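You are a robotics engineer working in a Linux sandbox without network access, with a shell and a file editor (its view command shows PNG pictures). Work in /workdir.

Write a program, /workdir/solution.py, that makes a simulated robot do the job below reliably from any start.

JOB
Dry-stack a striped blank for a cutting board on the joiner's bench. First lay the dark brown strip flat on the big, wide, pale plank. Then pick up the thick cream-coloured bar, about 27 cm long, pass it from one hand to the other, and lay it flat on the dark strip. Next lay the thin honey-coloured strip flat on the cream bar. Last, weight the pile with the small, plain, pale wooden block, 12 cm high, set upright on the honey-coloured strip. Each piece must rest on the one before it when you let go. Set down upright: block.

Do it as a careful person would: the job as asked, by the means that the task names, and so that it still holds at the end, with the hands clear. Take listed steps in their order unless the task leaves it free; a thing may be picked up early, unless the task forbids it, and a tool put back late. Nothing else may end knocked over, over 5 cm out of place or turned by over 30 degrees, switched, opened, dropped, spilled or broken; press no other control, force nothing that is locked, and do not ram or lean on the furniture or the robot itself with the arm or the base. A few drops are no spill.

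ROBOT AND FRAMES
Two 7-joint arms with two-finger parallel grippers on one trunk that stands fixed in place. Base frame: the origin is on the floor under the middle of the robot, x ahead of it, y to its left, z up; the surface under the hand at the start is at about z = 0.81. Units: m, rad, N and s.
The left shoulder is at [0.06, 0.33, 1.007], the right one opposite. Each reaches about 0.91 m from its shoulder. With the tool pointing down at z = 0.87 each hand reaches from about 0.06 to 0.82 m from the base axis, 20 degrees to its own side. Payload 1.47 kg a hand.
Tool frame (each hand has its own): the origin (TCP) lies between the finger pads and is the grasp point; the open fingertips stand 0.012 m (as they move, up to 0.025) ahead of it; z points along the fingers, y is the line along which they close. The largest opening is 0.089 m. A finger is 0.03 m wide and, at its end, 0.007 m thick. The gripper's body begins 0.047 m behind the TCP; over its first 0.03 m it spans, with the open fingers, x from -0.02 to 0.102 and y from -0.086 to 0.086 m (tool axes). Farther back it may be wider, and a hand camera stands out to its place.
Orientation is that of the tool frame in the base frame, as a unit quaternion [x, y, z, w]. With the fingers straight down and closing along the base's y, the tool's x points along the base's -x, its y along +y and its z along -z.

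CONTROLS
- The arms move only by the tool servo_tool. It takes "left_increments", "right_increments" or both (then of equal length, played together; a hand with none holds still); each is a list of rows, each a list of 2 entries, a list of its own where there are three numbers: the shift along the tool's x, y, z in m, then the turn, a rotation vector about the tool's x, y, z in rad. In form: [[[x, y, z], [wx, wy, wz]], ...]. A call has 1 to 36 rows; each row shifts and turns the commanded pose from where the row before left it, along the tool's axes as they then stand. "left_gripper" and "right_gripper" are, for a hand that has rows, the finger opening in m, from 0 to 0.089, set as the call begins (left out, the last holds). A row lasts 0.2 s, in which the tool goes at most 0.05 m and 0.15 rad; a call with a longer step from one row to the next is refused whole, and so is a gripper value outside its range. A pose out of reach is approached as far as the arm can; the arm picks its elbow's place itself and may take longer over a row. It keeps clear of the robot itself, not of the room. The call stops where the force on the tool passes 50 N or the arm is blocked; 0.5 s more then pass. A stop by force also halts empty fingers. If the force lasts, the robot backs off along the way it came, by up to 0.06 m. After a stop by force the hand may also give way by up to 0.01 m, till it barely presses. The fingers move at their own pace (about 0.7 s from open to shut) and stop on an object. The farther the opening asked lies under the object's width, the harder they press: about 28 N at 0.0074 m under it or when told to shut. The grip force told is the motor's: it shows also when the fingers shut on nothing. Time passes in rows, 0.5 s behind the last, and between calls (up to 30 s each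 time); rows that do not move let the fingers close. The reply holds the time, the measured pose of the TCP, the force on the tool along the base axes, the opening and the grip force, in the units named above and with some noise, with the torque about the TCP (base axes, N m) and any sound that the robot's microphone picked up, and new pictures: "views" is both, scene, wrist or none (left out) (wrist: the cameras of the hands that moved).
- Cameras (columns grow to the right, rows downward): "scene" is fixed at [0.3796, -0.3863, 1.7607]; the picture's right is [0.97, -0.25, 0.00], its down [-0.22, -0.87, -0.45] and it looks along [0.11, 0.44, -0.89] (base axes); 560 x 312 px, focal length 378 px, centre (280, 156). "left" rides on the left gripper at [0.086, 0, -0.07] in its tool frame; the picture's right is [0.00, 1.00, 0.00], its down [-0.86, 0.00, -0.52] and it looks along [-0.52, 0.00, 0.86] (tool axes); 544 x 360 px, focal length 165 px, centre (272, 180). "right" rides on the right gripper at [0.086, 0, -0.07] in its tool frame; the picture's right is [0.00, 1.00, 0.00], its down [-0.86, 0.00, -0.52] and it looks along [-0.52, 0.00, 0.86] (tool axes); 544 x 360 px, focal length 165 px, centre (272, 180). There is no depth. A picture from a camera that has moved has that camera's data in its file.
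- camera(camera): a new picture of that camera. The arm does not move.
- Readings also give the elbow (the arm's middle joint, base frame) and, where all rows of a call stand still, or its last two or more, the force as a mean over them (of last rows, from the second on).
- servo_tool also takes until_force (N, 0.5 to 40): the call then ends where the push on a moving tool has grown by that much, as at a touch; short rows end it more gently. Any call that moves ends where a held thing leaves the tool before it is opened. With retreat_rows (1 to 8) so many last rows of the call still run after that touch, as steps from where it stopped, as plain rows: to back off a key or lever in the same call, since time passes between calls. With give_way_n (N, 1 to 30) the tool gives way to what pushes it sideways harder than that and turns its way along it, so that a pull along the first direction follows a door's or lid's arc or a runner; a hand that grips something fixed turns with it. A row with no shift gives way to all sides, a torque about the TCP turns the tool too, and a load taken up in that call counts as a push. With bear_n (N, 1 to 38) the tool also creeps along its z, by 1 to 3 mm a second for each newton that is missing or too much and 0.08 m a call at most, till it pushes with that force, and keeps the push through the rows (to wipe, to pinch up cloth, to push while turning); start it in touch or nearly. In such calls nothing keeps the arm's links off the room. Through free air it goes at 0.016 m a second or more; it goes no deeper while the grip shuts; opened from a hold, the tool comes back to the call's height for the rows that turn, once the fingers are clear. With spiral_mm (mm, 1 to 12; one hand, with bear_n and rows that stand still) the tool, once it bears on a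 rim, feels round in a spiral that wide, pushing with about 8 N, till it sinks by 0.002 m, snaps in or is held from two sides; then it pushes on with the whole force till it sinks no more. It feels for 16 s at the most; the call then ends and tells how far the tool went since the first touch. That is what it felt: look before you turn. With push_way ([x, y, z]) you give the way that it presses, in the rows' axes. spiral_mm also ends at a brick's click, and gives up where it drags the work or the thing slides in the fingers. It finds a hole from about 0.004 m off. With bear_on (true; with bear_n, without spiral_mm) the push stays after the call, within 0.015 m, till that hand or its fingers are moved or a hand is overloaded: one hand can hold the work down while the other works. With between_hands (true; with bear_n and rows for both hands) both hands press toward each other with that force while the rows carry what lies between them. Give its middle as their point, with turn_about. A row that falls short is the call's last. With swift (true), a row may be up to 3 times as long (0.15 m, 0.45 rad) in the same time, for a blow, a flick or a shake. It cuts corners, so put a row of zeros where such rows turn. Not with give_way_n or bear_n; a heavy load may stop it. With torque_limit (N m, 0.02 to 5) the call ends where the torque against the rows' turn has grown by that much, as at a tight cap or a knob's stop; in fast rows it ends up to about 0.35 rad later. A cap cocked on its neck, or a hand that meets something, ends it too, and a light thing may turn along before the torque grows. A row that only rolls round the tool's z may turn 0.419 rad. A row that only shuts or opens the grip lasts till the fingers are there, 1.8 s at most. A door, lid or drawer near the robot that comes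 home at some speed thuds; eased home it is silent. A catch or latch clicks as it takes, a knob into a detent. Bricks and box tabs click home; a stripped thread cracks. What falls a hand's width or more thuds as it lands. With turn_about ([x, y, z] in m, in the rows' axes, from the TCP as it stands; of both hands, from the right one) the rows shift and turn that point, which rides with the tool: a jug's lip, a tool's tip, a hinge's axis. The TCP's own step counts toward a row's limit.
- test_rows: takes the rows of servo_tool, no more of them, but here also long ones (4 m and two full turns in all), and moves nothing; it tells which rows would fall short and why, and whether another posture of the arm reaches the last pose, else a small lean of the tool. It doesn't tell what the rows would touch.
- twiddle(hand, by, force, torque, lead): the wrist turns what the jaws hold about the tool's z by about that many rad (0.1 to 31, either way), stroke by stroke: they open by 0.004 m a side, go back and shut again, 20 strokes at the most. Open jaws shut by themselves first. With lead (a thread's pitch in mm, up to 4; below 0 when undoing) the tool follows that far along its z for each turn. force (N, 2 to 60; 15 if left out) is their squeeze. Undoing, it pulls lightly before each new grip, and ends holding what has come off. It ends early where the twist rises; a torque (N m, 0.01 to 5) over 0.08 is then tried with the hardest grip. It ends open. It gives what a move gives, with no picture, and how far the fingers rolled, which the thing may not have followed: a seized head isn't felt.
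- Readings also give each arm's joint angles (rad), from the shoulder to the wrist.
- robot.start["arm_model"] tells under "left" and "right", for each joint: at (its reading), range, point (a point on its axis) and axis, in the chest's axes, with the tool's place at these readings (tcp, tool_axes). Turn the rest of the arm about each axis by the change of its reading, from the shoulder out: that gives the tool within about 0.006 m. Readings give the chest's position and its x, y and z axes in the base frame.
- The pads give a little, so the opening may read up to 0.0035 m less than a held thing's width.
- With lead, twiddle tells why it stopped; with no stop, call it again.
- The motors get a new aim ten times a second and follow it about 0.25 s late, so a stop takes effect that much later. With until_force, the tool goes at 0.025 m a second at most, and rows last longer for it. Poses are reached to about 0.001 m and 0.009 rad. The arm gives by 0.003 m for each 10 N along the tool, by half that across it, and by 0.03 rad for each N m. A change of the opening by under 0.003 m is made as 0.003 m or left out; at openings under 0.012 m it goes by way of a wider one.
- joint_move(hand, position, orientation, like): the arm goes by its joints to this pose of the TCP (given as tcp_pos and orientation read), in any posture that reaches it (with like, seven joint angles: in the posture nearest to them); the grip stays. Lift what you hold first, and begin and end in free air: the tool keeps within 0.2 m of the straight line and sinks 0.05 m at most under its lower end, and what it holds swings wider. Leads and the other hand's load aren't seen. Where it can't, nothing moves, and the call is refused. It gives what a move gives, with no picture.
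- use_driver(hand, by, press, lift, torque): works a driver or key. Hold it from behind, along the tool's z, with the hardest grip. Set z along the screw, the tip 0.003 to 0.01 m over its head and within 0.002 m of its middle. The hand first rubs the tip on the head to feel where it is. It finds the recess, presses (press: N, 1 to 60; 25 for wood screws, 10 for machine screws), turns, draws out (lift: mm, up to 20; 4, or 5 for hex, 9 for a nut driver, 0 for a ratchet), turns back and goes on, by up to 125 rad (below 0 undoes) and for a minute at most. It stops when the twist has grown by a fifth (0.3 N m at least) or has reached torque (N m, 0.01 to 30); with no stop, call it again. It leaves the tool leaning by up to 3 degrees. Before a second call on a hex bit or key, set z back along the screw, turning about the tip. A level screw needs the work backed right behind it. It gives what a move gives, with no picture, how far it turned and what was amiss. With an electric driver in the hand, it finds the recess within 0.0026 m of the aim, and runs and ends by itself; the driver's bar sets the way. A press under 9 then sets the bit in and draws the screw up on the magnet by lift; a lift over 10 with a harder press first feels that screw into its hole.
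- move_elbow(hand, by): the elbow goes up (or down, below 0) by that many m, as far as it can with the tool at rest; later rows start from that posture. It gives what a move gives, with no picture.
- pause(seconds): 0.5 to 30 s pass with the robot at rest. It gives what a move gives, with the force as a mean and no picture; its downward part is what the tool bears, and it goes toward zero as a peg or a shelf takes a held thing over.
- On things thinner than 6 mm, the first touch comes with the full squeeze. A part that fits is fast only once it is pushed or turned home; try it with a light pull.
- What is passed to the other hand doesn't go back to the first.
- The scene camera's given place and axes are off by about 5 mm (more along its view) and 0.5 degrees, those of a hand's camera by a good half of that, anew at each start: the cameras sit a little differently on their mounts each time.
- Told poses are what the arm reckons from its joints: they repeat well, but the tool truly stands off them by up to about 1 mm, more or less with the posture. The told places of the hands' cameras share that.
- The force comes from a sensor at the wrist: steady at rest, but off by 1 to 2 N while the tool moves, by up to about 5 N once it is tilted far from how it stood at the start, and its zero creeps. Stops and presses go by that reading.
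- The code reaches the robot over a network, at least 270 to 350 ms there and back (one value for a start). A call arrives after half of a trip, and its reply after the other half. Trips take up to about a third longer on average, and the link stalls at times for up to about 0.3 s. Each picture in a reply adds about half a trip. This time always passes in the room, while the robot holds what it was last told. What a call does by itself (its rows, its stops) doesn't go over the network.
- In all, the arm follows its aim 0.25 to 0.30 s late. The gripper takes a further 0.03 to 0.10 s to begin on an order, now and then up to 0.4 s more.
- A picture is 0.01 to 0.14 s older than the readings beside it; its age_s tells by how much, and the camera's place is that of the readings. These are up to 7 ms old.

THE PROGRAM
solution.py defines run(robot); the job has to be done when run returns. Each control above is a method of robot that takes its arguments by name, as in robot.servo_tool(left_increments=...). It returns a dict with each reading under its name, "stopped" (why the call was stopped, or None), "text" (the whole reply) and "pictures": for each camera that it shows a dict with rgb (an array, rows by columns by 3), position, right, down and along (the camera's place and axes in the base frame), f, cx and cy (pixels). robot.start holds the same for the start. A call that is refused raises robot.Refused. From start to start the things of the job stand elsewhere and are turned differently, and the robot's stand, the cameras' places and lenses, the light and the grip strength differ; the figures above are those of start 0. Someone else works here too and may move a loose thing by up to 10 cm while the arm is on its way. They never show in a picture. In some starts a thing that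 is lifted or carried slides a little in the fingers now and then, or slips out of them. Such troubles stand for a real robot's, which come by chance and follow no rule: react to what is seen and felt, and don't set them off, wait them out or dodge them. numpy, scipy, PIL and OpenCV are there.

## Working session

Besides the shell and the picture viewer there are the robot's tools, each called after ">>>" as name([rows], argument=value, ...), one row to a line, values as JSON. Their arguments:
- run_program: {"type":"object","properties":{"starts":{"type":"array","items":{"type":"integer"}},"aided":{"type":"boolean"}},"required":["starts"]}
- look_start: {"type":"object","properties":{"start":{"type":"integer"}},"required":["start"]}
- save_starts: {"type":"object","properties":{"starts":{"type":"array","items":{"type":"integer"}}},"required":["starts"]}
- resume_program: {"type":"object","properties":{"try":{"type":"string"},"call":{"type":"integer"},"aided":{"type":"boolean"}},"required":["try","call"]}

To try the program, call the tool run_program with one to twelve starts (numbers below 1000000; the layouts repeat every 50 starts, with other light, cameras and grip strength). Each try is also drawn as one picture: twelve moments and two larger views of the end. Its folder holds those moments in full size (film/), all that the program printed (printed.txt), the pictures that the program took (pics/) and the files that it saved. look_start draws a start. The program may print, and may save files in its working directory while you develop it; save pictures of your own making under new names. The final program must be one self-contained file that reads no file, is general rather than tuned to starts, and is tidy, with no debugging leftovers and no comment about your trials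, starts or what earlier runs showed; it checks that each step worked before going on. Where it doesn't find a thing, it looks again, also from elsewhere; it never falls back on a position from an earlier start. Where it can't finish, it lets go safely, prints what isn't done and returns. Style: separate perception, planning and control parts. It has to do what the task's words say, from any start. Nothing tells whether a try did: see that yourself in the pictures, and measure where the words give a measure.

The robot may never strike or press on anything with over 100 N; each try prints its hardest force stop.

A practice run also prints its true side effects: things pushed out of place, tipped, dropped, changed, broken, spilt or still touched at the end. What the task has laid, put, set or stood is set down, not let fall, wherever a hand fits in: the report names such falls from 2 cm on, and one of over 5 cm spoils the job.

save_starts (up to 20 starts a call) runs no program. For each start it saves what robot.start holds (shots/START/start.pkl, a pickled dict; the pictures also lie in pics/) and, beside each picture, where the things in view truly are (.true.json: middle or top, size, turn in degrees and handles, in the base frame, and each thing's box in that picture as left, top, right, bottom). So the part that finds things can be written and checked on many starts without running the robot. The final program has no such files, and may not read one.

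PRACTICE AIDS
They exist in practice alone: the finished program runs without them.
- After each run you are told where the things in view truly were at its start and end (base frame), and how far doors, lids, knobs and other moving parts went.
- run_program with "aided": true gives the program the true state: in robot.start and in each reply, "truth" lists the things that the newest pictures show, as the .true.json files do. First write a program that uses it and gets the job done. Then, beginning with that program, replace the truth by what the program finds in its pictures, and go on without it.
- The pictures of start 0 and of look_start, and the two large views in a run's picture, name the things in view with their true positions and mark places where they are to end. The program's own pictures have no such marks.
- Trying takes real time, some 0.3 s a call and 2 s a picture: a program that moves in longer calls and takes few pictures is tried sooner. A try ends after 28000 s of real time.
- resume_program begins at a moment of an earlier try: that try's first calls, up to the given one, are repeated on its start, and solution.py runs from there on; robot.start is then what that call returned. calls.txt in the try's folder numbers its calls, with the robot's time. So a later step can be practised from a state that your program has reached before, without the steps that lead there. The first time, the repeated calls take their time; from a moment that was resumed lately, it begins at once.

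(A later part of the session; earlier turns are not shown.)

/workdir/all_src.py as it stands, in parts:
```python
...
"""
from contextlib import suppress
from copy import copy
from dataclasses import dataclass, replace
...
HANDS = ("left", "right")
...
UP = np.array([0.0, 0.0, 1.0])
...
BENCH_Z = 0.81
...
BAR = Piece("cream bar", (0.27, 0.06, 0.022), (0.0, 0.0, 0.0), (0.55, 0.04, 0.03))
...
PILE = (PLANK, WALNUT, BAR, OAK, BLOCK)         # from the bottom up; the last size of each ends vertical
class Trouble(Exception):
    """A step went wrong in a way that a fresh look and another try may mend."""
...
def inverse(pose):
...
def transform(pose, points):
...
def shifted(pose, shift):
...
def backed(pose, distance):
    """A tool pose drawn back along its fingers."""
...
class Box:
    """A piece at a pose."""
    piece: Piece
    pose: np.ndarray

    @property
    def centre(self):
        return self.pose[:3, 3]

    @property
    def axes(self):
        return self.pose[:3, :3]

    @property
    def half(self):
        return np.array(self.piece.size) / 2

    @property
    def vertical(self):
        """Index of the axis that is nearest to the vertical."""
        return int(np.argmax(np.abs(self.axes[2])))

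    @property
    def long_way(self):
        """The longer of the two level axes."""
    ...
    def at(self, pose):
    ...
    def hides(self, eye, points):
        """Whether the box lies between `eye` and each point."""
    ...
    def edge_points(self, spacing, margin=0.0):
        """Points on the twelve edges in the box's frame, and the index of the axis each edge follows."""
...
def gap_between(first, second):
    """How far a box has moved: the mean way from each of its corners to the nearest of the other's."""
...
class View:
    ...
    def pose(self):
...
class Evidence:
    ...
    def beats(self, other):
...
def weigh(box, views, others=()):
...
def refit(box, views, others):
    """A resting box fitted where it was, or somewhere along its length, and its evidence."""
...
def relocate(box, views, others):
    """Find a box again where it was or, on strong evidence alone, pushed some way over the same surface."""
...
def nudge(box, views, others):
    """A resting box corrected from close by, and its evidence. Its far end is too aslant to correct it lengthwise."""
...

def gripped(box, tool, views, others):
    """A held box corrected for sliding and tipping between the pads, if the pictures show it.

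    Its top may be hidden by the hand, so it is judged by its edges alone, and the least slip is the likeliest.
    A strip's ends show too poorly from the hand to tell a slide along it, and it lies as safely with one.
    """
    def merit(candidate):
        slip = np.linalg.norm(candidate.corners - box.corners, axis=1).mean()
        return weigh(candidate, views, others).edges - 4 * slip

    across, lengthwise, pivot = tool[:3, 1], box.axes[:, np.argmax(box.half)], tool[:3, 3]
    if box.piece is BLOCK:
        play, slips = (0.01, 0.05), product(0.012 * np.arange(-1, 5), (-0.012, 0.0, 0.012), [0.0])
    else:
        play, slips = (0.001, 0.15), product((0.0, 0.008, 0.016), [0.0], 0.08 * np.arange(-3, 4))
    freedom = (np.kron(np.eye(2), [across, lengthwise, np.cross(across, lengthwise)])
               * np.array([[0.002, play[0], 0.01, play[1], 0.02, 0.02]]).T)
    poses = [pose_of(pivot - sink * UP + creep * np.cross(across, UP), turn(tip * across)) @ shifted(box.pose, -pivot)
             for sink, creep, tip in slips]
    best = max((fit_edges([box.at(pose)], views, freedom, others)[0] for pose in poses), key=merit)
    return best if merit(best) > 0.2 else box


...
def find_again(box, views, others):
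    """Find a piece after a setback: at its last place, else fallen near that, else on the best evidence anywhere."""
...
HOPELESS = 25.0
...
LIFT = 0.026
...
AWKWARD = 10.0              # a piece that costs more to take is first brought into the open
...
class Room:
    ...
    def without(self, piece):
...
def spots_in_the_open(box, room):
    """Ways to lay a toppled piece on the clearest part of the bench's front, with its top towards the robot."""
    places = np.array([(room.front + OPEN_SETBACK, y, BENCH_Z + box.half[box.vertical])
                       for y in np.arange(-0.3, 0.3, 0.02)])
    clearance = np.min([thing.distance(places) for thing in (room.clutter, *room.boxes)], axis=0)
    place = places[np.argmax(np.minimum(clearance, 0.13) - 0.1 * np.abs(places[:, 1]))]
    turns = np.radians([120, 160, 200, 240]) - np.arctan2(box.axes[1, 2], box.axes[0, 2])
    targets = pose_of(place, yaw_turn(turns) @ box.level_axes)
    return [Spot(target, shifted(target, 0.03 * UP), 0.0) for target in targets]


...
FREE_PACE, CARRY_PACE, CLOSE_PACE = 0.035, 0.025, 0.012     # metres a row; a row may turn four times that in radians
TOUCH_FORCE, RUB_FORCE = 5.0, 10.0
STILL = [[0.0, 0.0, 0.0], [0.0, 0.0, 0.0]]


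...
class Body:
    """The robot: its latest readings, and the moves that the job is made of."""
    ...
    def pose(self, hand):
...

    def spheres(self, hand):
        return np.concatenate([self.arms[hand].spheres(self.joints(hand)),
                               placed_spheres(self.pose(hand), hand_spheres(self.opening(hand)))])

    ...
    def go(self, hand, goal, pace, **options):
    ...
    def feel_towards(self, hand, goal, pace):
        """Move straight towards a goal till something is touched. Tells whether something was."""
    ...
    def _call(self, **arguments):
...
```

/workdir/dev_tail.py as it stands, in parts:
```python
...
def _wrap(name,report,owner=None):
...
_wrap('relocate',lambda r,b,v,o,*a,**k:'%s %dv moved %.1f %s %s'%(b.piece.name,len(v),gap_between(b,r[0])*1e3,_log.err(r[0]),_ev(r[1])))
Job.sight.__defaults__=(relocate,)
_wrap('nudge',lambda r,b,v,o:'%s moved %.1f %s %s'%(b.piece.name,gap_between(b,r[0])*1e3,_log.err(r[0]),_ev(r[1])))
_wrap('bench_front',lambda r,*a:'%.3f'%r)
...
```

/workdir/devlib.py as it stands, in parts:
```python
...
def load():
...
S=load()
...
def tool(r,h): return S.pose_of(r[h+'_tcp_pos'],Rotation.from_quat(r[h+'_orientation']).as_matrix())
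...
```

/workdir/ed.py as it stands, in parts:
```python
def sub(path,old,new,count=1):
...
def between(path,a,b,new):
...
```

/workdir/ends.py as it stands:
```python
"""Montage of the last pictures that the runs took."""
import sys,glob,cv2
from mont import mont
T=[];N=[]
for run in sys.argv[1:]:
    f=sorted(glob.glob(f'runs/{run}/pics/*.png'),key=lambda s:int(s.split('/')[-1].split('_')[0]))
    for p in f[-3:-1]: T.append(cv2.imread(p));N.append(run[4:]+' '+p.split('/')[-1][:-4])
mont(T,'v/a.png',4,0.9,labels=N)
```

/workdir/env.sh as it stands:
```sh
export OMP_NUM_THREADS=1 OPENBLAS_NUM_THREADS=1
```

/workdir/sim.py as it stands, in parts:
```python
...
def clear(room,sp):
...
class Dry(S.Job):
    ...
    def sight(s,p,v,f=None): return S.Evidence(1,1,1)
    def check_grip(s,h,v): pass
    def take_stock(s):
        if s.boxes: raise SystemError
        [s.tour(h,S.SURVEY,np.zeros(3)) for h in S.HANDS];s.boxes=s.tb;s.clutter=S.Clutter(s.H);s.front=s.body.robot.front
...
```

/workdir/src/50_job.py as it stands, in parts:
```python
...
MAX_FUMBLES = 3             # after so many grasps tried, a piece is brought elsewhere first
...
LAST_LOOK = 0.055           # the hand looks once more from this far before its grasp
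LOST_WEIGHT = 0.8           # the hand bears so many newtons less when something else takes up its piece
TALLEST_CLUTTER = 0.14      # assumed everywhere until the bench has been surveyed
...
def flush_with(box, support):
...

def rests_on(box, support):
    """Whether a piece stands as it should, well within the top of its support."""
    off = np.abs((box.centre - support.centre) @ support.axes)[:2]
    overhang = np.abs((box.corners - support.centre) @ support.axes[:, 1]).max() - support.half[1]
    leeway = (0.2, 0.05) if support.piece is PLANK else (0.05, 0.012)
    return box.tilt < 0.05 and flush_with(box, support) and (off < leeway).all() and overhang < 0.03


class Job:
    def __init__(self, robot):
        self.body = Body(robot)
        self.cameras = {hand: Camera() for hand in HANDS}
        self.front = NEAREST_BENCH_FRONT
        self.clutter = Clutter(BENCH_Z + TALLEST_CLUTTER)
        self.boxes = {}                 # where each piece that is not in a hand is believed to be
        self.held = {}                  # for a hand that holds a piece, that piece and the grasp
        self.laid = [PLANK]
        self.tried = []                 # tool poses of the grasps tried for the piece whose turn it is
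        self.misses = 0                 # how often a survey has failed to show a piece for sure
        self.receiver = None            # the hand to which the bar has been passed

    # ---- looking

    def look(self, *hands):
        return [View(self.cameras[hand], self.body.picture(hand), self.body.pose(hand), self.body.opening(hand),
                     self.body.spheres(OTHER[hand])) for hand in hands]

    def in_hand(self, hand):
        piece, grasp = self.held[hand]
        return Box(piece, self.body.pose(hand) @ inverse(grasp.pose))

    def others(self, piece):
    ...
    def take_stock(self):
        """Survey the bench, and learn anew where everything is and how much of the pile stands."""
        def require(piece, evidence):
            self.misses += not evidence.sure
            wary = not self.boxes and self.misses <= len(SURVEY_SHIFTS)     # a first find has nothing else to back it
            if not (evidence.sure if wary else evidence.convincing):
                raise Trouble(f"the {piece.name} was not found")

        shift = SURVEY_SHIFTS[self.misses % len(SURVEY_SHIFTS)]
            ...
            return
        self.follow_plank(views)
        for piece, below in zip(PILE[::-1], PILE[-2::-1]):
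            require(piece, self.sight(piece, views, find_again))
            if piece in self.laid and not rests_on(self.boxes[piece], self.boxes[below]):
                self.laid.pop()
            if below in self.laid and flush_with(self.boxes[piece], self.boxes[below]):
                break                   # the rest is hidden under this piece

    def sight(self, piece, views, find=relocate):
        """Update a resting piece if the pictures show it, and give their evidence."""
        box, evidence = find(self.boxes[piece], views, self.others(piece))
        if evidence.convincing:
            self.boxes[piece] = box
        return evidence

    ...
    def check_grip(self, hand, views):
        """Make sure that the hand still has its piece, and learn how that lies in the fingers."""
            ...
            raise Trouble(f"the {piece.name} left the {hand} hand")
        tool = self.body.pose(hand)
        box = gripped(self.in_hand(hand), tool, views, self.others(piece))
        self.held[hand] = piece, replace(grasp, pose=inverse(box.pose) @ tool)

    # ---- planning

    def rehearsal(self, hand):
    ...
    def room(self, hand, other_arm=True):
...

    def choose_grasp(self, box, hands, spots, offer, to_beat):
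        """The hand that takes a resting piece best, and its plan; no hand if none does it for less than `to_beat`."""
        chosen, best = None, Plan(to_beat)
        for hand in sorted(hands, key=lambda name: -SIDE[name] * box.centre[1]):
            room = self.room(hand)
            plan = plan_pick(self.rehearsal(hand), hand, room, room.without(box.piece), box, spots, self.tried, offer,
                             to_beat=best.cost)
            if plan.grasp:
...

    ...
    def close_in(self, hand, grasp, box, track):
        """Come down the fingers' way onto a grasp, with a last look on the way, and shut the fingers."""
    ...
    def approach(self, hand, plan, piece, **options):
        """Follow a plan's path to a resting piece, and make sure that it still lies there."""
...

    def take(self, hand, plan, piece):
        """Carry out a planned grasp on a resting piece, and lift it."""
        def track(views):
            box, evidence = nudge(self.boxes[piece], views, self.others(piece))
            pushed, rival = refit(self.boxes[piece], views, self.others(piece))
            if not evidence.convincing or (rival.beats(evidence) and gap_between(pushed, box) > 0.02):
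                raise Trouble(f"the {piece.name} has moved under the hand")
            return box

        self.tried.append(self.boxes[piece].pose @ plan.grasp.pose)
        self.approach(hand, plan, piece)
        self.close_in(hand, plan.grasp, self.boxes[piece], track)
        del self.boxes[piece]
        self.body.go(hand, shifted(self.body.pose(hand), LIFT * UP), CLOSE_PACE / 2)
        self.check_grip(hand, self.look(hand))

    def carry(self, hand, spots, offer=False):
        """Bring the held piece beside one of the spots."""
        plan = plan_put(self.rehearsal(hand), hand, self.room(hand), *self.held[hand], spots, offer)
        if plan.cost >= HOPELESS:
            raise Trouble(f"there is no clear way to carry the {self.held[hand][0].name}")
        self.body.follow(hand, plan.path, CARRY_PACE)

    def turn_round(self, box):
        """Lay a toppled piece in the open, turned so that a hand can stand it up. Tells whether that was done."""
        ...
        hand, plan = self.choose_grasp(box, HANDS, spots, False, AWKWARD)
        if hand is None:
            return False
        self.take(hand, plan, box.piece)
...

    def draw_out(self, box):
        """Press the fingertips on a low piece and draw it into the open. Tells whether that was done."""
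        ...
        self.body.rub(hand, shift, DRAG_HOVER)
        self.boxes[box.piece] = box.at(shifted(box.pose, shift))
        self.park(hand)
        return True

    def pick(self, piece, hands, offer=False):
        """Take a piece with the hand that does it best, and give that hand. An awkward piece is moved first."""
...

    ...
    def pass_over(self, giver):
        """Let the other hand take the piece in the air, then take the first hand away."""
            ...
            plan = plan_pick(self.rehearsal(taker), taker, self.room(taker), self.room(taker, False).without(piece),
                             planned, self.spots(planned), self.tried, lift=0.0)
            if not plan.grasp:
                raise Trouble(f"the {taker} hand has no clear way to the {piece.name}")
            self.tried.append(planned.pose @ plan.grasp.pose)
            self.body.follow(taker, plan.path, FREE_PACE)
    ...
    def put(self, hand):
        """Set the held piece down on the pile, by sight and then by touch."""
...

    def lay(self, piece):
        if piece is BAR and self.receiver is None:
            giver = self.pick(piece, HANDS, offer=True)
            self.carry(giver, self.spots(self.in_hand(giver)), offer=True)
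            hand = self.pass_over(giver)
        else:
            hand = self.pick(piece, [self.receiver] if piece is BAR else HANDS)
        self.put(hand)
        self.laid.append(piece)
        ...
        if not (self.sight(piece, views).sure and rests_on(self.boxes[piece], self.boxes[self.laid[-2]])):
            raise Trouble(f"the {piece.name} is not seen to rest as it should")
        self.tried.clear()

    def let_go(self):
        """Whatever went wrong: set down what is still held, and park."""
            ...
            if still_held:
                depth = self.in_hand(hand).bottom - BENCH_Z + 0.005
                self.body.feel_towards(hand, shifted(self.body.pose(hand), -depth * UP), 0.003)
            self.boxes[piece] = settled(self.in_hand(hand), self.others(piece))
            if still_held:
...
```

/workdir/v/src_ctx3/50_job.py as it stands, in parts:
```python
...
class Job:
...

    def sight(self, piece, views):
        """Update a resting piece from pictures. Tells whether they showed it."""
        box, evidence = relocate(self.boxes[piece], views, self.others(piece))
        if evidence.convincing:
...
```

```bash
cd /workdir && cp -r src v/src_ctx10 && cat ed.py && python3 - <<'EOF'
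from ed import *
# control
sub('40','''TOUCH_FORCE, RUB_FORCE = 5.0, 10.0
''','''TOUCH_FORCE, RUB_FORCE = 5.0, 10.0
SENSOR_SETBACK = 0.14                                       # the wrist's sensor sits this far behind the TCP
''')
sub('40','''    def spheres(self, hand):
        return np.concatenate([self.arms[hand]''','''    def load(self, hand):
        """Stand still for a moment, and give the force on the wrist's sensor and the torque about that."""
        self._call(**{f"{hand}_increments": [STILL] * 4})
        mean, force, torque = (self.readings[f"{hand}_{name}"] for name in ("mean force", "contact_force", "ft_torque"))
        return np.array([mean, torque + np.cross(SENSOR_SETBACK * self.pose(hand)[:3, 2], force)])

    def centre_of_weight(self, hand, empty):
        """The x and y at which the hand bears what it has taken up since its load was `empty`."""
        force, torque = self.load(hand) - empty
        return backed(self.pose(hand), SENSOR_SETBACK)[:2, 3] + np.cross(torque, UP)[:2] / max(-force[2], 0.5)

    def spheres(self, hand):
        return np.concatenate([self.arms[hand]''')
# scene
sub('25','''def gripped(box, tool, views, others):''','''def lies_elsewhere(box, views, others):
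    """Whether a place some way along a box's length fits the pictures clearly better than its own."""
    moved, evidence = refit(box, views, others)
    return evidence.beats(weigh(box, views, others)) and gap_between(moved, box) > 0.02


def gripped(box, tool, views, others):''')
# planning
sub('30','''    """Ways to lay a toppled piece on the clearest part of the bench's front, with its top towards the robot."""''',
'''    """Ways to set a piece on the clearest part of the bench's front; a toppled one has its top towards the robot."""''')
sub('30','''    turns = np.radians([120, 160, 200, 240]) - np.arctan2(box.axes[1, 2], box.axes[0, 2])
''','''    x, y, _ = box.axes[:, 0 if box.vertical == 2 else 2]
    turns = np.radians([120, 160, 200, 240]) - np.arctan2(y, x)
''')
# job
sub('50','''LOST_WEIGHT =''','''LOPSIDED = 0.03             # a lifted piece's weight has to lie within this of where its middle is believed to be
LOST_WEIGHT =''')
sub('50','''def rests_on(box, support):''','''def overlies(box, support):
    """Whether any part of a piece is over another."""
    return support.hides(box.centre - UP, transform(box.pose, box.edge_points(0.01)[0])).any()


def rests_on(box, support):''')
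sub('50','''    # ---- looking
''','''    @property
    def fussy(self):
        """Whether a doubtful hold is still worth setting the piece down for."""
        return len(self.tried) < MAX_FUMBLES

    def hands_for(self, piece):
        return [self.receiver] if piece is BAR and self.receiver else HANDS

    # ---- looking
''')
between('50','''        for piece, below in zip(PILE[::-1], PILE[-2::-1]):''','''    def sight(self''','''        for piece, below in zip(PILE[::-1], PILE[-2::-1]):
            box, evidence = find_again(self.boxes[piece], views, self.others(piece))
            if evidence.certain or not any(overlies(other, self.boxes[piece]) for other in self.others(piece)):
                require(piece, evidence)
                self.boxes[piece] = box
            if piece in self.laid and not rests_on(self.boxes[piece], self.boxes[below]):
                del self.laid[PILE.index(piece):]
                raise Trouble(f"the {piece.name} is out of its place in the pile")
            if evidence.certain and below in self.laid and flush_with(box, self.boxes[below]):
                break                   # the rest is hidden under this piece

''')
sub('50','''    def sight(self, piece, views, find=relocate):''','''    def sight(self, piece, views):''')
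sub('50','''        box, evidence = find(self.boxes[piece], views, self.others(piece))''','''        box, evidence = relocate(self.boxes[piece], views, self.others(piece))''')
sub('50','''        self.held[hand] = piece, replace(grasp, pose=inverse(box.pose) @ tool)
''','''        self.held[hand] = piece, replace(grasp, pose=inverse(box.pose) @ tool)
        if self.fussy and weigh(box, views, self.others(piece)).edges < 0.2:
            raise Trouble(f"it is not clear how the {piece.name} lies in the {hand} hand")
''')
sub('50','''    def choose_grasp(self, box, hands, spots, offer, to_beat):''','''    def choose_grasp(self, box, spots, offer, to_beat):''')
sub('50','''sorted(hands, key=lambda name''','''sorted(self.hands_for(box.piece), key=lambda name''')
between('50','''    def take(self, hand, plan, piece):''','''    def carry(self''','''    def take(self, hand, plan, piece):
        """Carry out a planned grasp on a resting piece, lift it, and check by weight and by sight how it hangs."""
        def track(views):
            box, evidence = nudge(self.boxes[piece], views, self.others(piece))
            if not evidence.convincing or lies_elsewhere(box, views, self.others(piece)):
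                raise Trouble(f"the {piece.name} has moved under the hand")
            return box

        self.tried.append(self.boxes[piece].pose @ plan.grasp.pose)
        self.approach(hand, plan, piece)
        empty = self.body.load(hand)
        self.close_in(hand, plan.grasp, self.boxes[piece], track)
        del self.boxes[piece]
        self.body.go(hand, shifted(self.body.pose(hand), LIFT * UP), CLOSE_PACE / 2)
        middle, views = self.body.centre_of_weight(hand, empty), self.look(hand)
        self.check_grip(hand, views)
        lifted = self.in_hand(hand)
        lopsided = abs((middle - lifted.centre[:2]) @ lifted.long_way[:2]) > LOPSIDED
        if self.fussy and (lopsided or lies_elsewhere(lifted, views, self.others(piece))):
            raise Trouble(f"the {piece.name} is not held where it should be")

''')
between('50','''    def turn_round(self, box):''','''    def draw_out(self''','''    def set_aside(self, box, to_beat):
        """Set a piece down in the open, turned so that it is easy to take from there. Tells whether that was done."""
        spots = spots_in_the_open(box, self.room(HANDS[0]).without(box.piece))
        hand, plan = self.choose_grasp(box, spots, False, to_beat)
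        if hand is None:
            return False
        self.take(hand, plan, box.piece)
        self.carry(hand, spots)
        self.let_go()
        return True

''')
between('50','''    def pick(self, piece, hands, offer=False):''','''        if hand is None:
            hand, plan = choose(HOPELESS)''','''    def clear_way(self, piece):
        """Take off any later piece that has come to lie over this one or over the pile."""
        for later in PILE[:PILE.index(piece):-1]:
            if any(overlies(self.boxes[later], self.boxes[lower]) for lower in (piece, self.laid[-1])):
                if self.set_aside(self.boxes[later], HOPELESS):
                    self.tried.clear()
                    raise Trouble(f"the {later.name} was in the way")

    def pick(self, piece, offer=False):
        """Take a piece with the hand that does it best, and give that hand. An awkward piece is moved first."""
        def choose(to_beat):
            return self.choose_grasp(self.boxes[piece], self.spots(self.boxes[piece]), offer, to_beat)

        hand, plan = choose(AWKWARD)
        if hand is None or len(self.tried) >= MAX_FUMBLES:
            box = self.boxes[piece]
            if (box.vertical != 2 and self.set_aside(box, AWKWARD)) or self.draw_out(box):
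                self.tried.clear()
                self.take_stock()
                hand = None
''')
between('50','''    def lay(self, piece):''','''        self.put(hand)''','''    def lay(self, piece):
        self.clear_way(piece)
        to_pass = piece is BAR and self.receiver is None
        hand = self.pick(piece, offer=to_pass)
        if to_pass:
            self.carry(hand, self.spots(self.in_hand(hand)), offer=True)
            hand = self.pass_over(hand)
''')
sub('50','''                depth = self.in_hand(hand).bottom - BENCH_Z + 0.005
                self.body.feel_towards(hand, shifted(self.body.pose(hand), -depth * UP), 0.003)
''','''                tool = self.body.pose(hand)
                self.body.feel_towards(hand, shifted(tool, (BENCH_Z - tool[2, 3]) * UP), 0.003)
''')
EOF
diff -r v/src_ctx10 src | grep -c '^[<>]'; awk 'length>120' src/*.py; sed -n 75,125p src/50_job.py
```

```text
def sub(path,old,new,count=1):
    path=path if path.endswith('.py') else __import__('glob').glob(f'/workdir/src/{path}_*.py')[0]
    s=open(path).read();assert s.count(old)>=1,(path,old);open(path,'w').write(s.replace(old,new,count))
def between(path,a,b,new):
    path=path if path.endswith('.py') else __import__('glob').glob(f'/workdir/src/{path}_*.py')[0]
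    s=open(path).read();i=s.index(a);j=s.index(b,i) if b else len(s);open(path,'w').write(s[:i]+new+s[j:])
109
    def others(self, piece):
        boxes = [*self.boxes.values(), *(self.in_hand(hand) for hand in self.held)]
        return [box for box in boxes if box.piece is not piece]

    def tour(self, hand, stations, shift):
        """Take a picture from each station that the empty hand gets to with ease, and park."""
        views = []
        for position, angles in stations:
            plan = plan_travel(self.rehearsal(hand), self.room(hand), [station(hand, position + shift, angles)])
            if plan.cost < 8.0:
                self.body.follow(hand, plan.path, FREE_PACE, **{f"{hand}_gripper": WIDE_OPEN})
                views += self.look(hand)
        self.park(hand)
        return views

    def take_stock(self):
        """Survey the bench, and learn anew where everything is and how much of the pile stands."""
        def require(piece, evidence):
            self.misses += not evidence.sure
            wary = not self.boxes and self.misses <= len(SURVEY_SHIFTS)     # a first find has nothing else to back it
            if not (evidence.sure if wary else evidence.convincing):
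                raise Trouble(f"the {piece.name} was not found")

        shift = SURVEY_SHIFTS[self.misses % len(SURVEY_SHIFTS)]
        views = [view for hand in HANDS for view in self.tour(hand, SURVEY, shift)]
        if not self.boxes:
            found = find_pieces(views, list(self.cameras.values()))
            for piece, evidence in zip(PILE, weigh_all(found, views)):
                require(piece, evidence)
            self.front, self.clutter = bench_front(views, found), Clutter.seen_in(views, found)
            self.boxes = {box.piece: box for box in found}
            return
        self.follow_plank(views)
        for piece, below in zip(PILE[::-1], PILE[-2::-1]):
            box, evidence = find_again(self.boxes[piece], views, self.others(piece))
            if evidence.certain or not any(overlies(other, self.boxes[piece]) for other in self.others(piece)):
                require(piece, evidence)
                self.boxes[piece] = box
            if piece in self.laid and not rests_on(self.boxes[piece], self.boxes[below]):
                del self.laid[PILE.index(piece):]
                raise Trouble(f"the {piece.name} is out of its place in the pile")
            if evidence.certain and below in self.laid and flush_with(box, self.boxes[below]):
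                break                   # the rest is hidden under this piece

    def sight(self, piece, views):
        """Update a resting piece if the pictures show it, and give their evidence."""
        box, evidence = relocate(self.boxes[piece], views, self.others(piece))
        if evidence.convincing:
            self.boxes[piece] = box
        return evidence
```

```bash
cd /workdir && python3 - <<'EOF'
from ed import *
sub('50','''        self.tried = []                 # tool poses of the grasps tried for the piece whose turn it is
''','''        self.tried = defaultdict(list)  # for each piece, the tool poses of grasps tried since it was laid or moved
''')
sub('00','from contextlib import suppress\n','from collections import defaultdict\nfrom contextlib import suppress\n')
sub('50','''    @property
    def fussy(self):
        """Whether a doubtful hold is still worth setting the piece down for."""
        return len(self.tried) < MAX_FUMBLES
''','''    def fumbled(self, piece):
        """Whether a piece has been tried so often that a doubtful hold on it has to do."""
        return len(self.tried[piece]) >= MAX_FUMBLES
''')
sub('50','''        if self.fussy and weigh(box, views, self.others(piece)).edges < 0.2:''','''        if not self.fumbled(piece) and weigh(box, views, self.others(piece)).edges < 0.2:''')
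sub('50','''        if self.fussy and (lopsided or''','''        if not self.fumbled(piece) and (lopsided or''')
sub('50','''box, spots, self.tried, offer,
                             to_beat=best.cost)''','''box, spots,
                             self.tried[box.piece], offer, to_beat=best.cost)''')
sub('50','self.tried.append(self.boxes[piece].pose','self.tried[piece].append(self.boxes[piece].pose')
sub('50','''        self.let_go()
        return True
''','''        self.let_go()
        self.tried[box.piece].clear()
        return True
''')
sub('50','''        self.boxes[box.piece] = box.at(shifted(box.pose, shift))
''','''        self.boxes[box.piece] = box.at(shifted(box.pose, shift))
        self.tried[box.piece].clear()
''')
sub('50','''            if any(overlies(self.boxes[later], self.boxes[lower]) for lower in (piece, self.laid[-1])):
                if self.set_aside(self.boxes[later], HOPELESS):
                    self.tried.clear()
                    raise Trouble(f"the {later.name} was in the way")
''','''            box = self.boxes[later]
            in_the_way = overlies(box, self.boxes[piece]) or overlies(box, self.boxes[self.laid[-1]])
            if in_the_way and self.set_aside(box, HOPELESS):
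                raise Trouble(f"the {later.name} was in the way")
''')
sub('50','''        if hand is None or len(self.tried) >= MAX_FUMBLES:''','''        if hand is None or self.fumbled(piece):''')
sub('50','''                self.tried.clear()
                self.take_stock()''','''                self.take_stock()''')
sub('50','self.spots(planned), self.tried, lift=0.0)','self.spots(planned), self.tried[piece], lift=0.0)')
sub('50','self.tried.append(planned.pose','self.tried[piece].append(planned.pose')
sub('50','''as it should")
        self.tried.clear()''','''as it should")
        self.tried[piece].clear()''')
sub('/workdir/dev_tail.py','Job.sight.__defaults__=(relocate,)\n','''_wrap('lies_elsewhere',lambda r,b,v,o:r and b.piece.name)
_wrap('centre_of_weight',lambda r,b,h,e:'off %.0f'%(1e3*(r-_job.in_hand(h).centre[:2])@_job.in_hand(h).long_way[:2]),Body)
''')
sub('/workdir/sim.py','''    def check_grip(s,h,v): pass
''','''    def check_grip(s,h,v): pass
    def fumbled(s,p): return sys._getframe(1).f_code.co_name!='pick'
''')
sub('/workdir/sim.py',"OUT=[]\n","OUT=[];S.Body.load=lambda b,h:np.zeros((2,3));S.lies_elsewhere=lambda *a:False\n")
EOF
grep -n "tried" src/50_job.py; awk 'length>120' src/*.py; head -30 devlib.py; ./build.sh; sh dry.sh 3 17
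```

```text
6:MAX_FUMBLES = 3             # after so many grasps tried, a piece is brought elsewhere first
53:        self.tried = defaultdict(list)  # for each piece, the tool poses of grasps tried since it was laid or moved
58:        """Whether a piece has been tried so often that a doubtful hold on it has to do."""
59:        return len(self.tried[piece]) >= MAX_FUMBLES
178:                             self.tried[box.piece], offer, to_beat=best.cost)
237:        self.tried[piece].append(self.boxes[piece].pose @ plan.grasp.pose)
266:        self.tried[box.piece].clear()
283:        self.tried[box.piece].clear()
325:                             planned, self.spots(planned), self.tried[piece], lift=0.0)
328:            self.tried[piece].append(planned.pose @ plan.grasp.pose)
384:        self.tried[piece].clear()
import glob,pickle,importlib,types,sys,numpy as np,cv2
from scipy.spatial.transform import Rotation
def load():
    m=types.ModuleType('S');sys.modules['S']=m
    src=''.join(open(f).read() for f in sorted(glob.glob('/workdir/src/*.py')))
    open('/workdir/all_src.py','w').write(src)
    exec(compile(src,'/workdir/all_src.py','exec'),m.__dict__);return m
S=load()
S.Arm.tool_pose=lambda s,q:s.links(q)[...,6,:,:]@s.tool
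NAMES={'maple plank':S.PLANK,'walnut strip':S.WALNUT,'maple offcut':S.BAR,'oak strip':S.OAK,'beech block':S.BLOCK}
def true_boxes(things):
    o={}
    for t in things:
        if t['name'] in NAMES:
            p=NAMES[t['name']];o[p]=S.Box(p,S.pose_of(t['centre'],S.yaw_turn(np.radians(t['yaw']+(90 if p is S.BLOCK else 0)))))
    return o
def tool(r,h): return S.pose_of(r[h+'_tcp_pos'],Rotation.from_quat(r[h+'_orientation']).as_matrix())
def views_of(L,start=True):
    st=L[0][1];arms={h:S.Arm(h,st) for h in S.HANDS};cams={h:S.Camera() for h in S.HANDS};V=[]
    for tag,r in L[0 if start else 1:]:
        for h in S.HANDS:
            if h in r.get('pictures',{}):
                o=S.OTHER[h]
                sp=np.concatenate([arms[o].spheres(np.array(r[o+'_joint angles'])),S.placed_spheres(tool(r,o),S.hand_spheres(r[o+'_opening']))])
                v=S.View(cams[h],r['pictures'][h],tool(r,h),r[h+'_opening'],sp);v.rgb=r['pictures'][h]['rgb'];v.hand=h;V.append(v)
    return V,cams
def draw(v,boxes,k=1.0,mask=True,others=True):
    im=cv2.resize(v.rgb[:,:,::-1].copy(),None,fx=k,fy=k,interpolation=cv2.INTER_CUBIC)
    if mask:
        c,_=cv2.findContours(cv2.resize((v.clear>.5).astype(np.uint8),im.shape[1::-1]),cv2.RETR_LIST,cv2.CHAIN_APPROX_SIMPLE);cv2.drawContours(im,c,-1,(255,100,0),1)
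1928 solution.py
3 36s r 1.9 w50+8 off-20 lean12 hd180 camT|r 1.9 w60+29 off+35 lean24 hd3 camU|l 1.3 w60+29 off-20 lean52 hd-91 camT|r 1.5 w50+34 off-20 lean24 hd0 camT|l 1.3 w40+34 off-11 lean42 hd-43 camT |put 0.5 0.4 0.2 0.6 0.4 |tour
('dark strip', 'right', np.float64(1.8619447113674816), 'w50+8 off-20 lean12 hd180 camT', 4.875939607620239)
('dark strip', 'left', np.float64(1.8619447113674816), None, 2.9228320121765137)
('cream bar', 'right', np.float64(1.8901261818863646), 'w60+29 off+35 lean24 hd3 camU', 4.715740203857422)
('cream bar', 'left', np.float64(1.8901261818863646), None, 3.6233861446380615)
('cream bar', 'left', np.float64(1.2754883524276752), 'w60+29 off-20 lean52 hd-91 camT', 2.134774923324585)
('honey strip', 'right', np.float64(1.4670649264589362), 'w50+34 off-20 lean24 hd0 camT', 2.874556064605713)
('honey strip', 'left', np.float64(1.4670649264589362), None, 1.9019062519073486)
('block', 'left', np.float64(1.3003513986574597), 'w40+34 off-11 lean42 hd-43 camT', 1.8798458576202393)
('block', 'right', np.float64(1.3003513986574597), None, 0.5982546806335449)
763 81 [array([ 0.6 , -0.65, -0.88,  1.97, -0.48,  1.62, -2.28]), array([ 0.73, -0.75, -0.57,  2.16, -0.37,  1.64, -2.  ])]
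17 38s r 1.3 w50+34 off+0 lean0 hd180 cam-|r 1.9 w60+29 off-35 lean24 hd0 camU|l 1.4 w60+29 off+20 lean52 hd-96 camT|r 2.8 w50+21 off-35 lean34 hd90 camT|l 1.2 w40+34 off-2 lean15 hd-41 camT |put 0.7 0.6 0.4 0.7 0.5 |tour
('dark strip', 'right', np.float64(1.2748911998599475), 'w50+34 off+0 lean0 hd180 cam-', 5.817512512207031)
('dark strip', 'left', np.float64(1.2748911998599475), None, 3.7722792625427246)
('cream bar', 'right', np.float64(1.9002532899539095), 'w60+29 off-35 lean24 hd0 camU', 4.474850177764893)
('cream bar', 'left', np.float64(1.9002532899539095), None, 3.6634159088134766)
('cream bar', 'left', np.float64(1.441315158233856), 'w60+29 off+20 lean52 hd-96 camT', 2.0675249099731445)
('honey strip', 'right', np.float64(2.8001143907155455), 'w50+21 off-35 lean34 hd90 camT', 3.1125078201293945)
('honey strip', 'left', np.float64(2.8001143907155455), None, 1.8104159832000732)
('block', 'left', np.float64(1.2333940849077096), 'w40+34 off-2 lean15 hd-41 camT', 3.3324549198150635)
('block', 'right', np.float64(1.2333940849077096), None, 0.8803563117980957)
752 81 [array([ 0.22, -0.46, -0.67,  1.99, -0.28,  1.52, -2.48]), array([ 0.73, -0.75, -0.57,  2.16, -0.38,  1.64, -2.  ])]
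```

>>> run_program(starts=[47,97,147,232,234,260,261,262], aided=true)

```text
start 47: the program ran to its end; ended at 362 s after 150 calls; force stops 0; side effects: none; picture: runs/026_start47/film.png
truly, at the start (base frame, m): walnut strip middle [0.407, -0.137, 0.817], turned -2.0 degrees; maple plank middle [0.395, 0.237, 0.82], turned -90.0 degrees; maple offcut middle [0.43, -0.241, 0.821], turned 0.0 degrees; oak strip middle [0.64, -0.091, 0.817], turned -90.0 degrees; beech block middle [0.649, 0.15, 0.87], turned 106.0 degrees; joiner mallet middle [0.474, -0.357, 0.875], turned -90.0 degrees; bench holdfast middle [0.476, -0.431, 0.879], turned -90.0 degrees; pliers middle [0.763, -0.233, 0.878], turned -82.0 degrees; long pine plank middle [0.77, 0.2, 1.202], turned -90.0 degrees; ear muffs middle [0.65, 0.339, 0.878], turned -75.0 degrees; screw carton middle [0.77, -0.251, 0.84], turned -94.0 degrees
truly, at the end (base frame, m): walnut strip middle [0.398, 0.177, 0.837], turned -90.0 degrees; maple plank middle [0.395, 0.237, 0.82], turned -90.0 degrees; maple offcut middle [0.396, 0.177, 0.855], turned 89.0 degrees; oak strip middle [0.397, 0.177, 0.873], turned -91.0 degrees; beech block middle [0.398, 0.178, 0.94], turned 179.0 degrees; belt sander middle [0.477, 0.668, 0.912], turned -90.0 degrees; joiner mallet middle [0.474, -0.357, 0.875], turned -90.0 degrees; bench holdfast middle [0.476, -0.431, 0.879], turned -90.0 degrees; dowel jig middle [0.61, 0.534, 0.875], turned -85.0 degrees; aluminium track middle [0.65, 0.78, 1.175], turned -90.0 degrees; wood shaving middle [0.506, 0.789, 0.837], turned -40.0 degrees; wood shaving middle [0.416, 0.842, 0.819], turned -2.0 degrees; wood shaving middle [0.432, 0.862, 0.833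], turned 153.0 degrees; long padauk plank middle [0.73, 0.4, 1.235], turned -90.0 degrees; wood shaving middle [0.417, 0.88, 0.818], turned 155.0 degrees; ear muffs middle [0.65, 0.339, 0.878], turned -75.0 degrees
Laying the dark strip.
Laying the cream bar.
Laying the honey strip.
Laying the block.
The blank is stacked and weighted.

start 97: the program ran to its end; ended at 371 s after 150 calls; force stops 0; side effects: none; picture: runs/026_start97/film.png
truly, at the start (base frame, m): walnut strip middle [0.407, -0.137, 0.817], turned -2.0 degrees; maple plank middle [0.395, 0.237, 0.82], turned -90.0 degrees; maple offcut middle [0.43, -0.241, 0.821], turned 0.0 degrees; oak strip middle [0.64, -0.091, 0.817], turned -90.0 degrees; beech block middle [0.649, 0.15, 0.87], turned 106.0 degrees; joiner mallet middle [0.474, -0.357, 0.875], turned -90.0 degrees; long pine plank middle [0.77, 0.2, 1.202], turned -90.0 degrees; bench holdfast middle [0.476, -0.431, 0.879], turned -90.0 degrees; ear muffs middle [0.65, 0.339, 0.878], turned -75.0 degrees
truly, at the end (base frame, m): walnut strip middle [0.395, 0.178, 0.837], turned -90.0 degrees; maple plank middle [0.395, 0.237, 0.82], turned -90.0 degrees; maple offcut middle [0.397, 0.179, 0.855], turned 90.0 degrees; oak strip middle [0.398, 0.176, 0.873], turned -90.0 degrees; belt sander switch middle [0.42, 0.721, 0.894], turned to -0.0 degrees (shut 0.0, open 50.0); belt sander middle [0.477, 0.668, 0.912], turned -90.0 degrees; joiner mallet middle [0.474, -0.357, 0.875], turned -90.0 degrees; bench holdfast middle [0.476, -0.431, 0.879], turned -90.0 degrees; belt sander rear roller middle [0.39, 0.711, 0.838], turned to 0.0 degrees (shut 0.0, open 360.0); dowel jig middle [0.61, 0.534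, 0.875], turned -85.0 degrees; aluminium track middle [0.65, 0.78, 1.175], turned -90.0 degrees; wood shaving middle [0.506, 0.789, 0.837], turned -40.0 degrees; belt sander front roller middle [0.59, 0.711, 0.838], turned to 0.0 degrees (shut 0.0, open 360.0); wood shaving middle [0.416, 0.842, 0.819], turned -2.0 degrees; wood shaving middle [0.432, 0.862, 0.833], turned 153.0 degrees; long padauk plank middle [0.73, 0.4, 1.235], turned -90.0 degrees
truly, parts that move: belt sander switch turns from 0 (shut) to 50 (open) degrees: -0 at the start, -0 to -0 on the way, -0 at the end; belt sander rear roller turns from 0 (shut) to 360 (open) degrees: 0 at the start, 0 to 0 on the way, 0 at the end; belt sander front roller turns from 0 (shut) to 360 (open) degrees: 0 at the start, 0 to 0 on the way, 0 at the end
Laying the dark strip.
Laying the cream bar.
Laying the honey strip.
Laying the block.
The blank is stacked and weighted.

start 147: the program ran to its end; ended at 470 s after 195 calls; force stops 0; side effects: none; picture: runs/026_start147/film.png
truly, at the start (base frame, m): walnut strip middle [0.407, -0.137, 0.817], turned -2.0 degrees; maple plank middle [0.395, 0.237, 0.82], turned -90.0 degrees; maple offcut middle [0.43, -0.241, 0.821], turned 0.0 degrees; oak strip middle [0.64, -0.091, 0.817], turned -90.0 degrees; beech block middle [0.649, 0.15, 0.87], turned 106.0 degrees; joiner mallet middle [0.474, -0.357, 0.875], turned -90.0 degrees; bench holdfast middle [0.476, -0.431, 0.879], turned -90.0 degrees; ear muffs middle [0.65, 0.339, 0.878], turned -75.0 degrees; long pine plank middle [0.77, 0.2, 1.202], turned -90.0 degrees; pliers middle [0.763, -0.233, 0.878], turned -82.0 degrees; long padauk plank middle [0.73, 0.4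, 1.235], turned -90.0 degrees; screw carton middle [0.77, -0.251, 0.84], turned -94.0 degrees; dowel jig middle [0.61, 0.534, 0.875], turned -85.0 degrees
truly, at the end (base frame, m): walnut strip middle [0.396, 0.18, 0.837], turned -90.0 degrees; maple plank middle [0.395, 0.237, 0.82], turned -90.0 degrees; belt sander middle [0.477, 0.668, 0.912], turned -90.0 degrees; joiner mallet middle [0.474, -0.357, 0.875], turned -90.0 degrees; bench holdfast middle [0.476, -0.431, 0.879], turned -90.0 degrees; dowel jig middle [0.61, 0.534, 0.875], turned -85.0 degrees; aluminium track middle [0.65, 0.78, 1.175], turned -90.0 degrees; wood shaving middle [0.506, 0.789, 0.837], turned -40.0 degrees; wood shaving middle [0.416, 0.842, 0.819], turned -2.0 degrees; wood shaving middle [0.432, 0.862, 0.833], turned 153.0 degrees; long padauk plank middle [0.73, 0.4, 1.235], turned -90.0 degrees; wood shaving middle [0.417, 0.88, 0.818], turned 155.0 degrees; ear muffs middle [0.65, 0.339, 0.878], turned -75.0 degrees
Laying the dark strip.
Laying the cream bar.
Laying the honey strip.
Setback: the left hand was stopped: stopped in row 10 (left hand): the held thing left the tool; the commanded pose is now the measured one.
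Laying the honey strip.
Laying the block.
The blank is stacked and weighted.

start 232: the program ran to its end; ended at 442 s after 195 calls; force stops 0; side effects: none; picture: runs/026_start232/film.png
truly, at the start (base frame, m): walnut strip middle [0.4, -0.11, 0.817], turned 0.0 degrees; maple plank middle [0.38, 0.27, 0.82], turned -91.0 degrees; maple offcut middle [0.4, -0.21, 0.821], turned 0.0 degrees; oak strip middle [0.59, -0.108, 0.817], turned 90.0 degrees; beech block middle [0.685, 0.05, 0.87], turned 156.0 degrees; joiner mallet middle [0.444, -0.326, 0.875], turned -90.0 degrees; bench holdfast middle [0.446, -0.4, 0.879], turned -90.0 degrees; pliers middle [0.733, -0.202, 0.878], turned -82.0 degrees; long pine plank middle [0.77, 0.3, 1.202], turned -90.0 degrees
truly, at the end (base frame, m): walnut strip middle [0.379, 0.213, 0.837], turned -91.0 degrees; maple plank middle [0.38, 0.27, 0.82], turned -91.0 degrees; maple offcut middle [0.378, 0.215, 0.855], turned -91.0 degrees; oak strip middle [0.378, 0.218, 0.873], turned 89.0 degrees; beech block middle [0.378, 0.218, 0.94], turned 179.0 degrees; bench holdfast middle [0.446, -0.4, 0.879], turned -90.0 degrees; joiner mallet middle [0.444, -0.326, 0.875], turned -90.0 degrees; dowel jig middle [0.58, 0.565, 0.875], turned -85.0 degrees; belt sander middle [0.477, 0.768, 0.912], turned -90.0 degrees; long padauk plank middle [0.73, 0.5, 1.235], turned -90.0 degrees; ear muffs middle [0.62, 0.37, 0.878], turned -75.0 degrees; aluminium track middle [0.65, 0.88, 1.175], turned -90.0 degrees; wood shaving middle [0.452, 0.914, 0.848], turned -171.0 degrees
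Laying the dark strip.
Laying the cream bar.
Setback: the right hand fell short of its goal.
Laying the cream bar.
Laying the honey strip.
Laying the block.
The blank is stacked and weighted.

start 234: the program ran to its end; ended at 403 s after 158 calls; force stops 0; side effects: none; picture: runs/026_start234/film.png
truly, at the start (base frame, m): walnut strip middle [0.43, -0.093, 0.817], turned 0.0 degrees; maple plank middle [0.41, 0.287, 0.82], turned -91.0 degrees; maple offcut middle [0.548, -0.215, 0.821], turned 0.0 degrees; oak strip middle [0.64, -0.043, 0.817], turned -90.0 degrees; beech block middle [0.689, 0.164, 0.87], turned 99.0 degrees; joiner mallet middle [0.475, -0.309, 0.875], turned -90.0 degrees; bench holdfast middle [0.476, -0.383, 0.879], turned -90.0 degrees; ear muffs middle [0.65, 0.387, 0.878], turned -75.0 degrees; long pine plank middle [0.77, 0.25, 1.202], turned -90.0 degrees
truly, at the end (base frame, m): walnut strip middle [0.407, 0.18, 0.837], turned -91.0 degrees; maple plank middle [0.41, 0.287, 0.82], turned -91.0 degrees; maple offcut middle [0.408, 0.18, 0.855], turned 89.0 degrees; oak strip middle [0.407, 0.182, 0.873], turned -91.0 degrees; beech block middle [0.408, 0.182, 0.94], turned 179.0 degrees; bench holdfast middle [0.476, -0.383, 0.879], turned -90.0 degrees; belt sander middle [0.477, 0.718, 0.912], turned -90.0 degrees; joiner mallet middle [0.475, -0.309, 0.875], turned -90.0 degrees; dowel jig middle [0.61, 0.582, 0.875], turned -85.0 degrees; aluminium track middle [0.65, 0.83, 1.175], turned -90.0 degrees; long padauk plank middle [0.73, 0.45, 1.235], turned -90.0 degrees; wood shaving middle [0.485, 0.859, 0.848], turned -70.0 degrees; ear muffs middle [0.65, 0.387, 0.878], turned -75.0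 degrees; wood shaving middle [0.416, 0.893, 0.819], turned -2.0 degrees
Laying the dark strip.
Laying the cream bar.
Laying the honey strip.
Laying the block.
The blank is stacked and weighted.

start 260: the program ran to its end; ended at 596 s after 244 calls; force stops 0; side effects: none; picture: runs/026_start260/film.png
truly, at the start (base frame, m): walnut strip middle [0.391, -0.16, 0.817], turned 0.0 degrees; maple plank middle [0.371, 0.22, 0.82], turned -91.0 degrees; maple offcut middle [0.391, -0.26, 0.821], turned 0.0 degrees; oak strip middle [0.644, -0.053, 0.817], turned -19.0 degrees; beech block middle [0.737, 0.105, 0.87], turned -179.0 degrees; joiner mallet middle [0.435, -0.376, 0.875], turned -90.0 degrees; ear muffs middle [0.611, 0.32, 0.878], turned -75.0 degrees; bench holdfast middle [0.437, -0.45, 0.879], turned -90.0 degrees; long pine plank middle [0.77, 0.25, 1.202], turned -90.0 degrees
truly, at the end (base frame, m): maple plank middle [0.371, 0.22, 0.82], turned -91.0 degrees; joiner mallet middle [0.435, -0.376, 0.875], turned -90.0 degrees; bench holdfast middle [0.437, -0.45, 0.879], turned -90.0 degrees; belt sander middle [0.477, 0.718, 0.912], turned -90.0 degrees; dowel jig middle [0.571, 0.515, 0.875], turned -85.0 degrees; aluminium track middle [0.65, 0.83, 1.175], turned -90.0 degrees; long padauk plank middle [0.73, 0.45, 1.235], turned -90.0 degrees; wood shaving middle [0.485, 0.859, 0.848], turned -70.0 degrees; ear muffs middle [0.611, 0.32, 0.878], turned -75.0 degrees; wood shaving middle [0.507, 0.874, 0.839], turned -126.0 degrees; wood shaving middle [0.416, 0.892, 0.819], turned -2.0 degrees; pliers middle [0.724, -0.252, 0.878], turned -82.0 degrees
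Laying the dark strip.
Laying the cream bar.
Setback: the right hand was stopped: stopped in row 6 (right hand): the held thing left the tool; the commanded pose is now the measured one.
Laying the cream bar.
Setback: the cream bar has moved under the hand.
Laying the cream bar.
Laying the honey strip.
Laying the block.
The blank is stacked and weighted.

start 261: the program ran to its end; ended at 369 s after 156 calls; force stops 0; side effects: none; picture: runs/026_start261/film.png
truly, at the start (base frame, m): walnut strip middle [0.43, -0.104, 0.817], turned 0.0 degrees; maple plank middle [0.41, 0.276, 0.82], turned -91.0 degrees; maple offcut middle [0.43, -0.204, 0.821], turned 0.0 degrees; oak strip middle [0.64, -0.054, 0.817], turned -90.0 degrees; beech block middle [0.712, -0.007, 0.87], turned 172.0 degrees; joiner mallet middle [0.474, -0.32, 0.875], turned -90.0 degrees; bench holdfast middle [0.476, -0.394, 0.879], turned -90.0 degrees; ear muffs middle [0.65, 0.376, 0.878], turned -75.0 degrees; long pine plank middle [0.77, 0.25, 1.202], turned -90.0 degrees; pliers middle [0.763, -0.196, 0.878], turned -82.0 degrees; screw carton middle [0.77, -0.214, 0.84], turned -94.0 degrees
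truly, at the end (base frame, m): walnut strip middle [0.409, 0.182, 0.837], turned 89.0 degrees; maple plank middle [0.41, 0.276, 0.82], turned -91.0 degrees; maple offcut middle [0.411, 0.181, 0.855], turned 91.0 degrees; oak strip middle [0.411, 0.183, 0.873], turned -89.0 degrees; bench holdfast middle [0.476, -0.394, 0.879], turned -90.0 degrees; belt sander middle [0.477, 0.718, 0.912], turned -90.0 degrees; joiner mallet middle [0.474, -0.32, 0.875], turned -90.0 degrees; dowel jig middle [0.61, 0.571, 0.875], turned -85.0 degrees; aluminium track middle [0.65, 0.83, 1.175], turned -90.0 degrees; long padauk plank middle [0.73, 0.45, 1.235], turned -90.0 degrees; wood shaving middle [0.485, 0.859, 0.848], turned -70.0 degrees; ear muffs middle [0.65, 0.376, 0.878], turned -75.0 degrees; wood shaving middle [0.416, 0.892, 0.819], turned -2.0 degrees
Laying the dark strip.
Laying the cream bar.
Laying the honey strip.
Laying the block.
The blank is stacked and weighted.

start 262: the program ran to its end; ended at 378 s after 156 calls; force stops 0; side effects: none; picture: runs/026_start262/film.png
truly, at the start (base frame, m): walnut strip middle [0.43, -0.049, 0.817], turned 0.0 degrees; maple plank middle [0.41, 0.331, 0.82], turned -91.0 degrees; maple offcut middle [0.43, -0.149, 0.821], turned 0.0 degrees; oak strip middle [0.64, 0.001, 0.817], turned -90.0 degrees; beech block middle [0.634, 0.168, 0.87], turned -84.0 degrees; joiner mallet middle [0.475, -0.265, 0.875], turned -90.0 degrees; bench holdfast middle [0.476, -0.339, 0.879], turned -90.0 degrees; pliers middle [0.763, -0.141, 0.878], turned -82.0 degrees
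truly, at the end (base frame, m): walnut strip middle [0.41, 0.209, 0.837], turned -91.0 degrees; maple plank middle [0.41, 0.331, 0.82], turned -91.0 degrees; maple offcut middle [0.41, 0.209, 0.855], turned 89.0 degrees; oak strip middle [0.411, 0.209, 0.873], turned -91.0 degrees; beech block middle [0.412, 0.208, 0.94], turned -1.0 degrees; bench holdfast middle [0.476, -0.339, 0.879], turned -90.0 degrees; joiner mallet middle [0.475, -0.265, 0.875], turned -90.0 degrees; belt sander middle [0.477, 0.768, 0.912], turned -90.0 degrees; belt sander switch middle [0.42, 0.821, 0.894], turned to -0.0 degrees (shut 0.0, open 50.0); dowel jig middle [0.61, 0.626, 0.875], turned -85.0 degrees; ear muffs middle [0.65, 0.431, 0.878], turned -75.0 degrees; long padauk plank middle [0.73, 0.5, 1.235], turned -90.0 degrees; aluminium track middle [0.65, 0.88, 1.175], turned -90.0 degrees; wood shaving middle [0.452, 0.914, 0.848], turned -171.0 degrees
truly, parts that move: belt sander switch turns from 0 (shut) to 50 (open) degrees: -0 at the start, -0 to -0 on the way, -0 at the end
Laying the dark strip.
Laying the cream bar.
Laying the honey strip.
Laying the block.
The blank is stacked and weighted.
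```

```bash
cd /workdir && . ./env.sh; for r in runs/026_*; do echo $r $(grep centre_of_weight $r/dev.txt | awk '{print $4}'); done; grep -h "check_grip" runs/026_*/dev.txt | awk '{for(i=1;i<=NF;i++) if($i ~ /^e0/) print $i}' | sort | head -8 | tr '\n' ' '; echo; grep -n "##" runs/026_start232/dev.txt; python3 ends.py 026_start97 026_start147 026_start260 026_start261
```

```text
runs/026_start147 -11 1 10 -15 -4
runs/026_start232 -25 -3 -18 -1
runs/026_start234 22 -8 1 3
runs/026_start260 -6 14 -4 14 0
runs/026_start261 4 -9 0 -4
runs/026_start262 -16 2 5 -10
runs/026_start47 13 6 17 6
runs/026_start97 -8 -8 -3 -12
e0.28 e0.32 e0.33 e0.37 e0.39 e0.40 e0.42 e0.42 
19:28 ## Laying the dark strip.
49:54 ## Laying the cream bar.
59:61 ## Setback: the right hand fell short of its goal.
86:94 ## Laying the cream bar.
132:137 ## Laying the honey strip.
162:163 ## Laying the block.
198:195 ## The blank is stacked and weighted.
```

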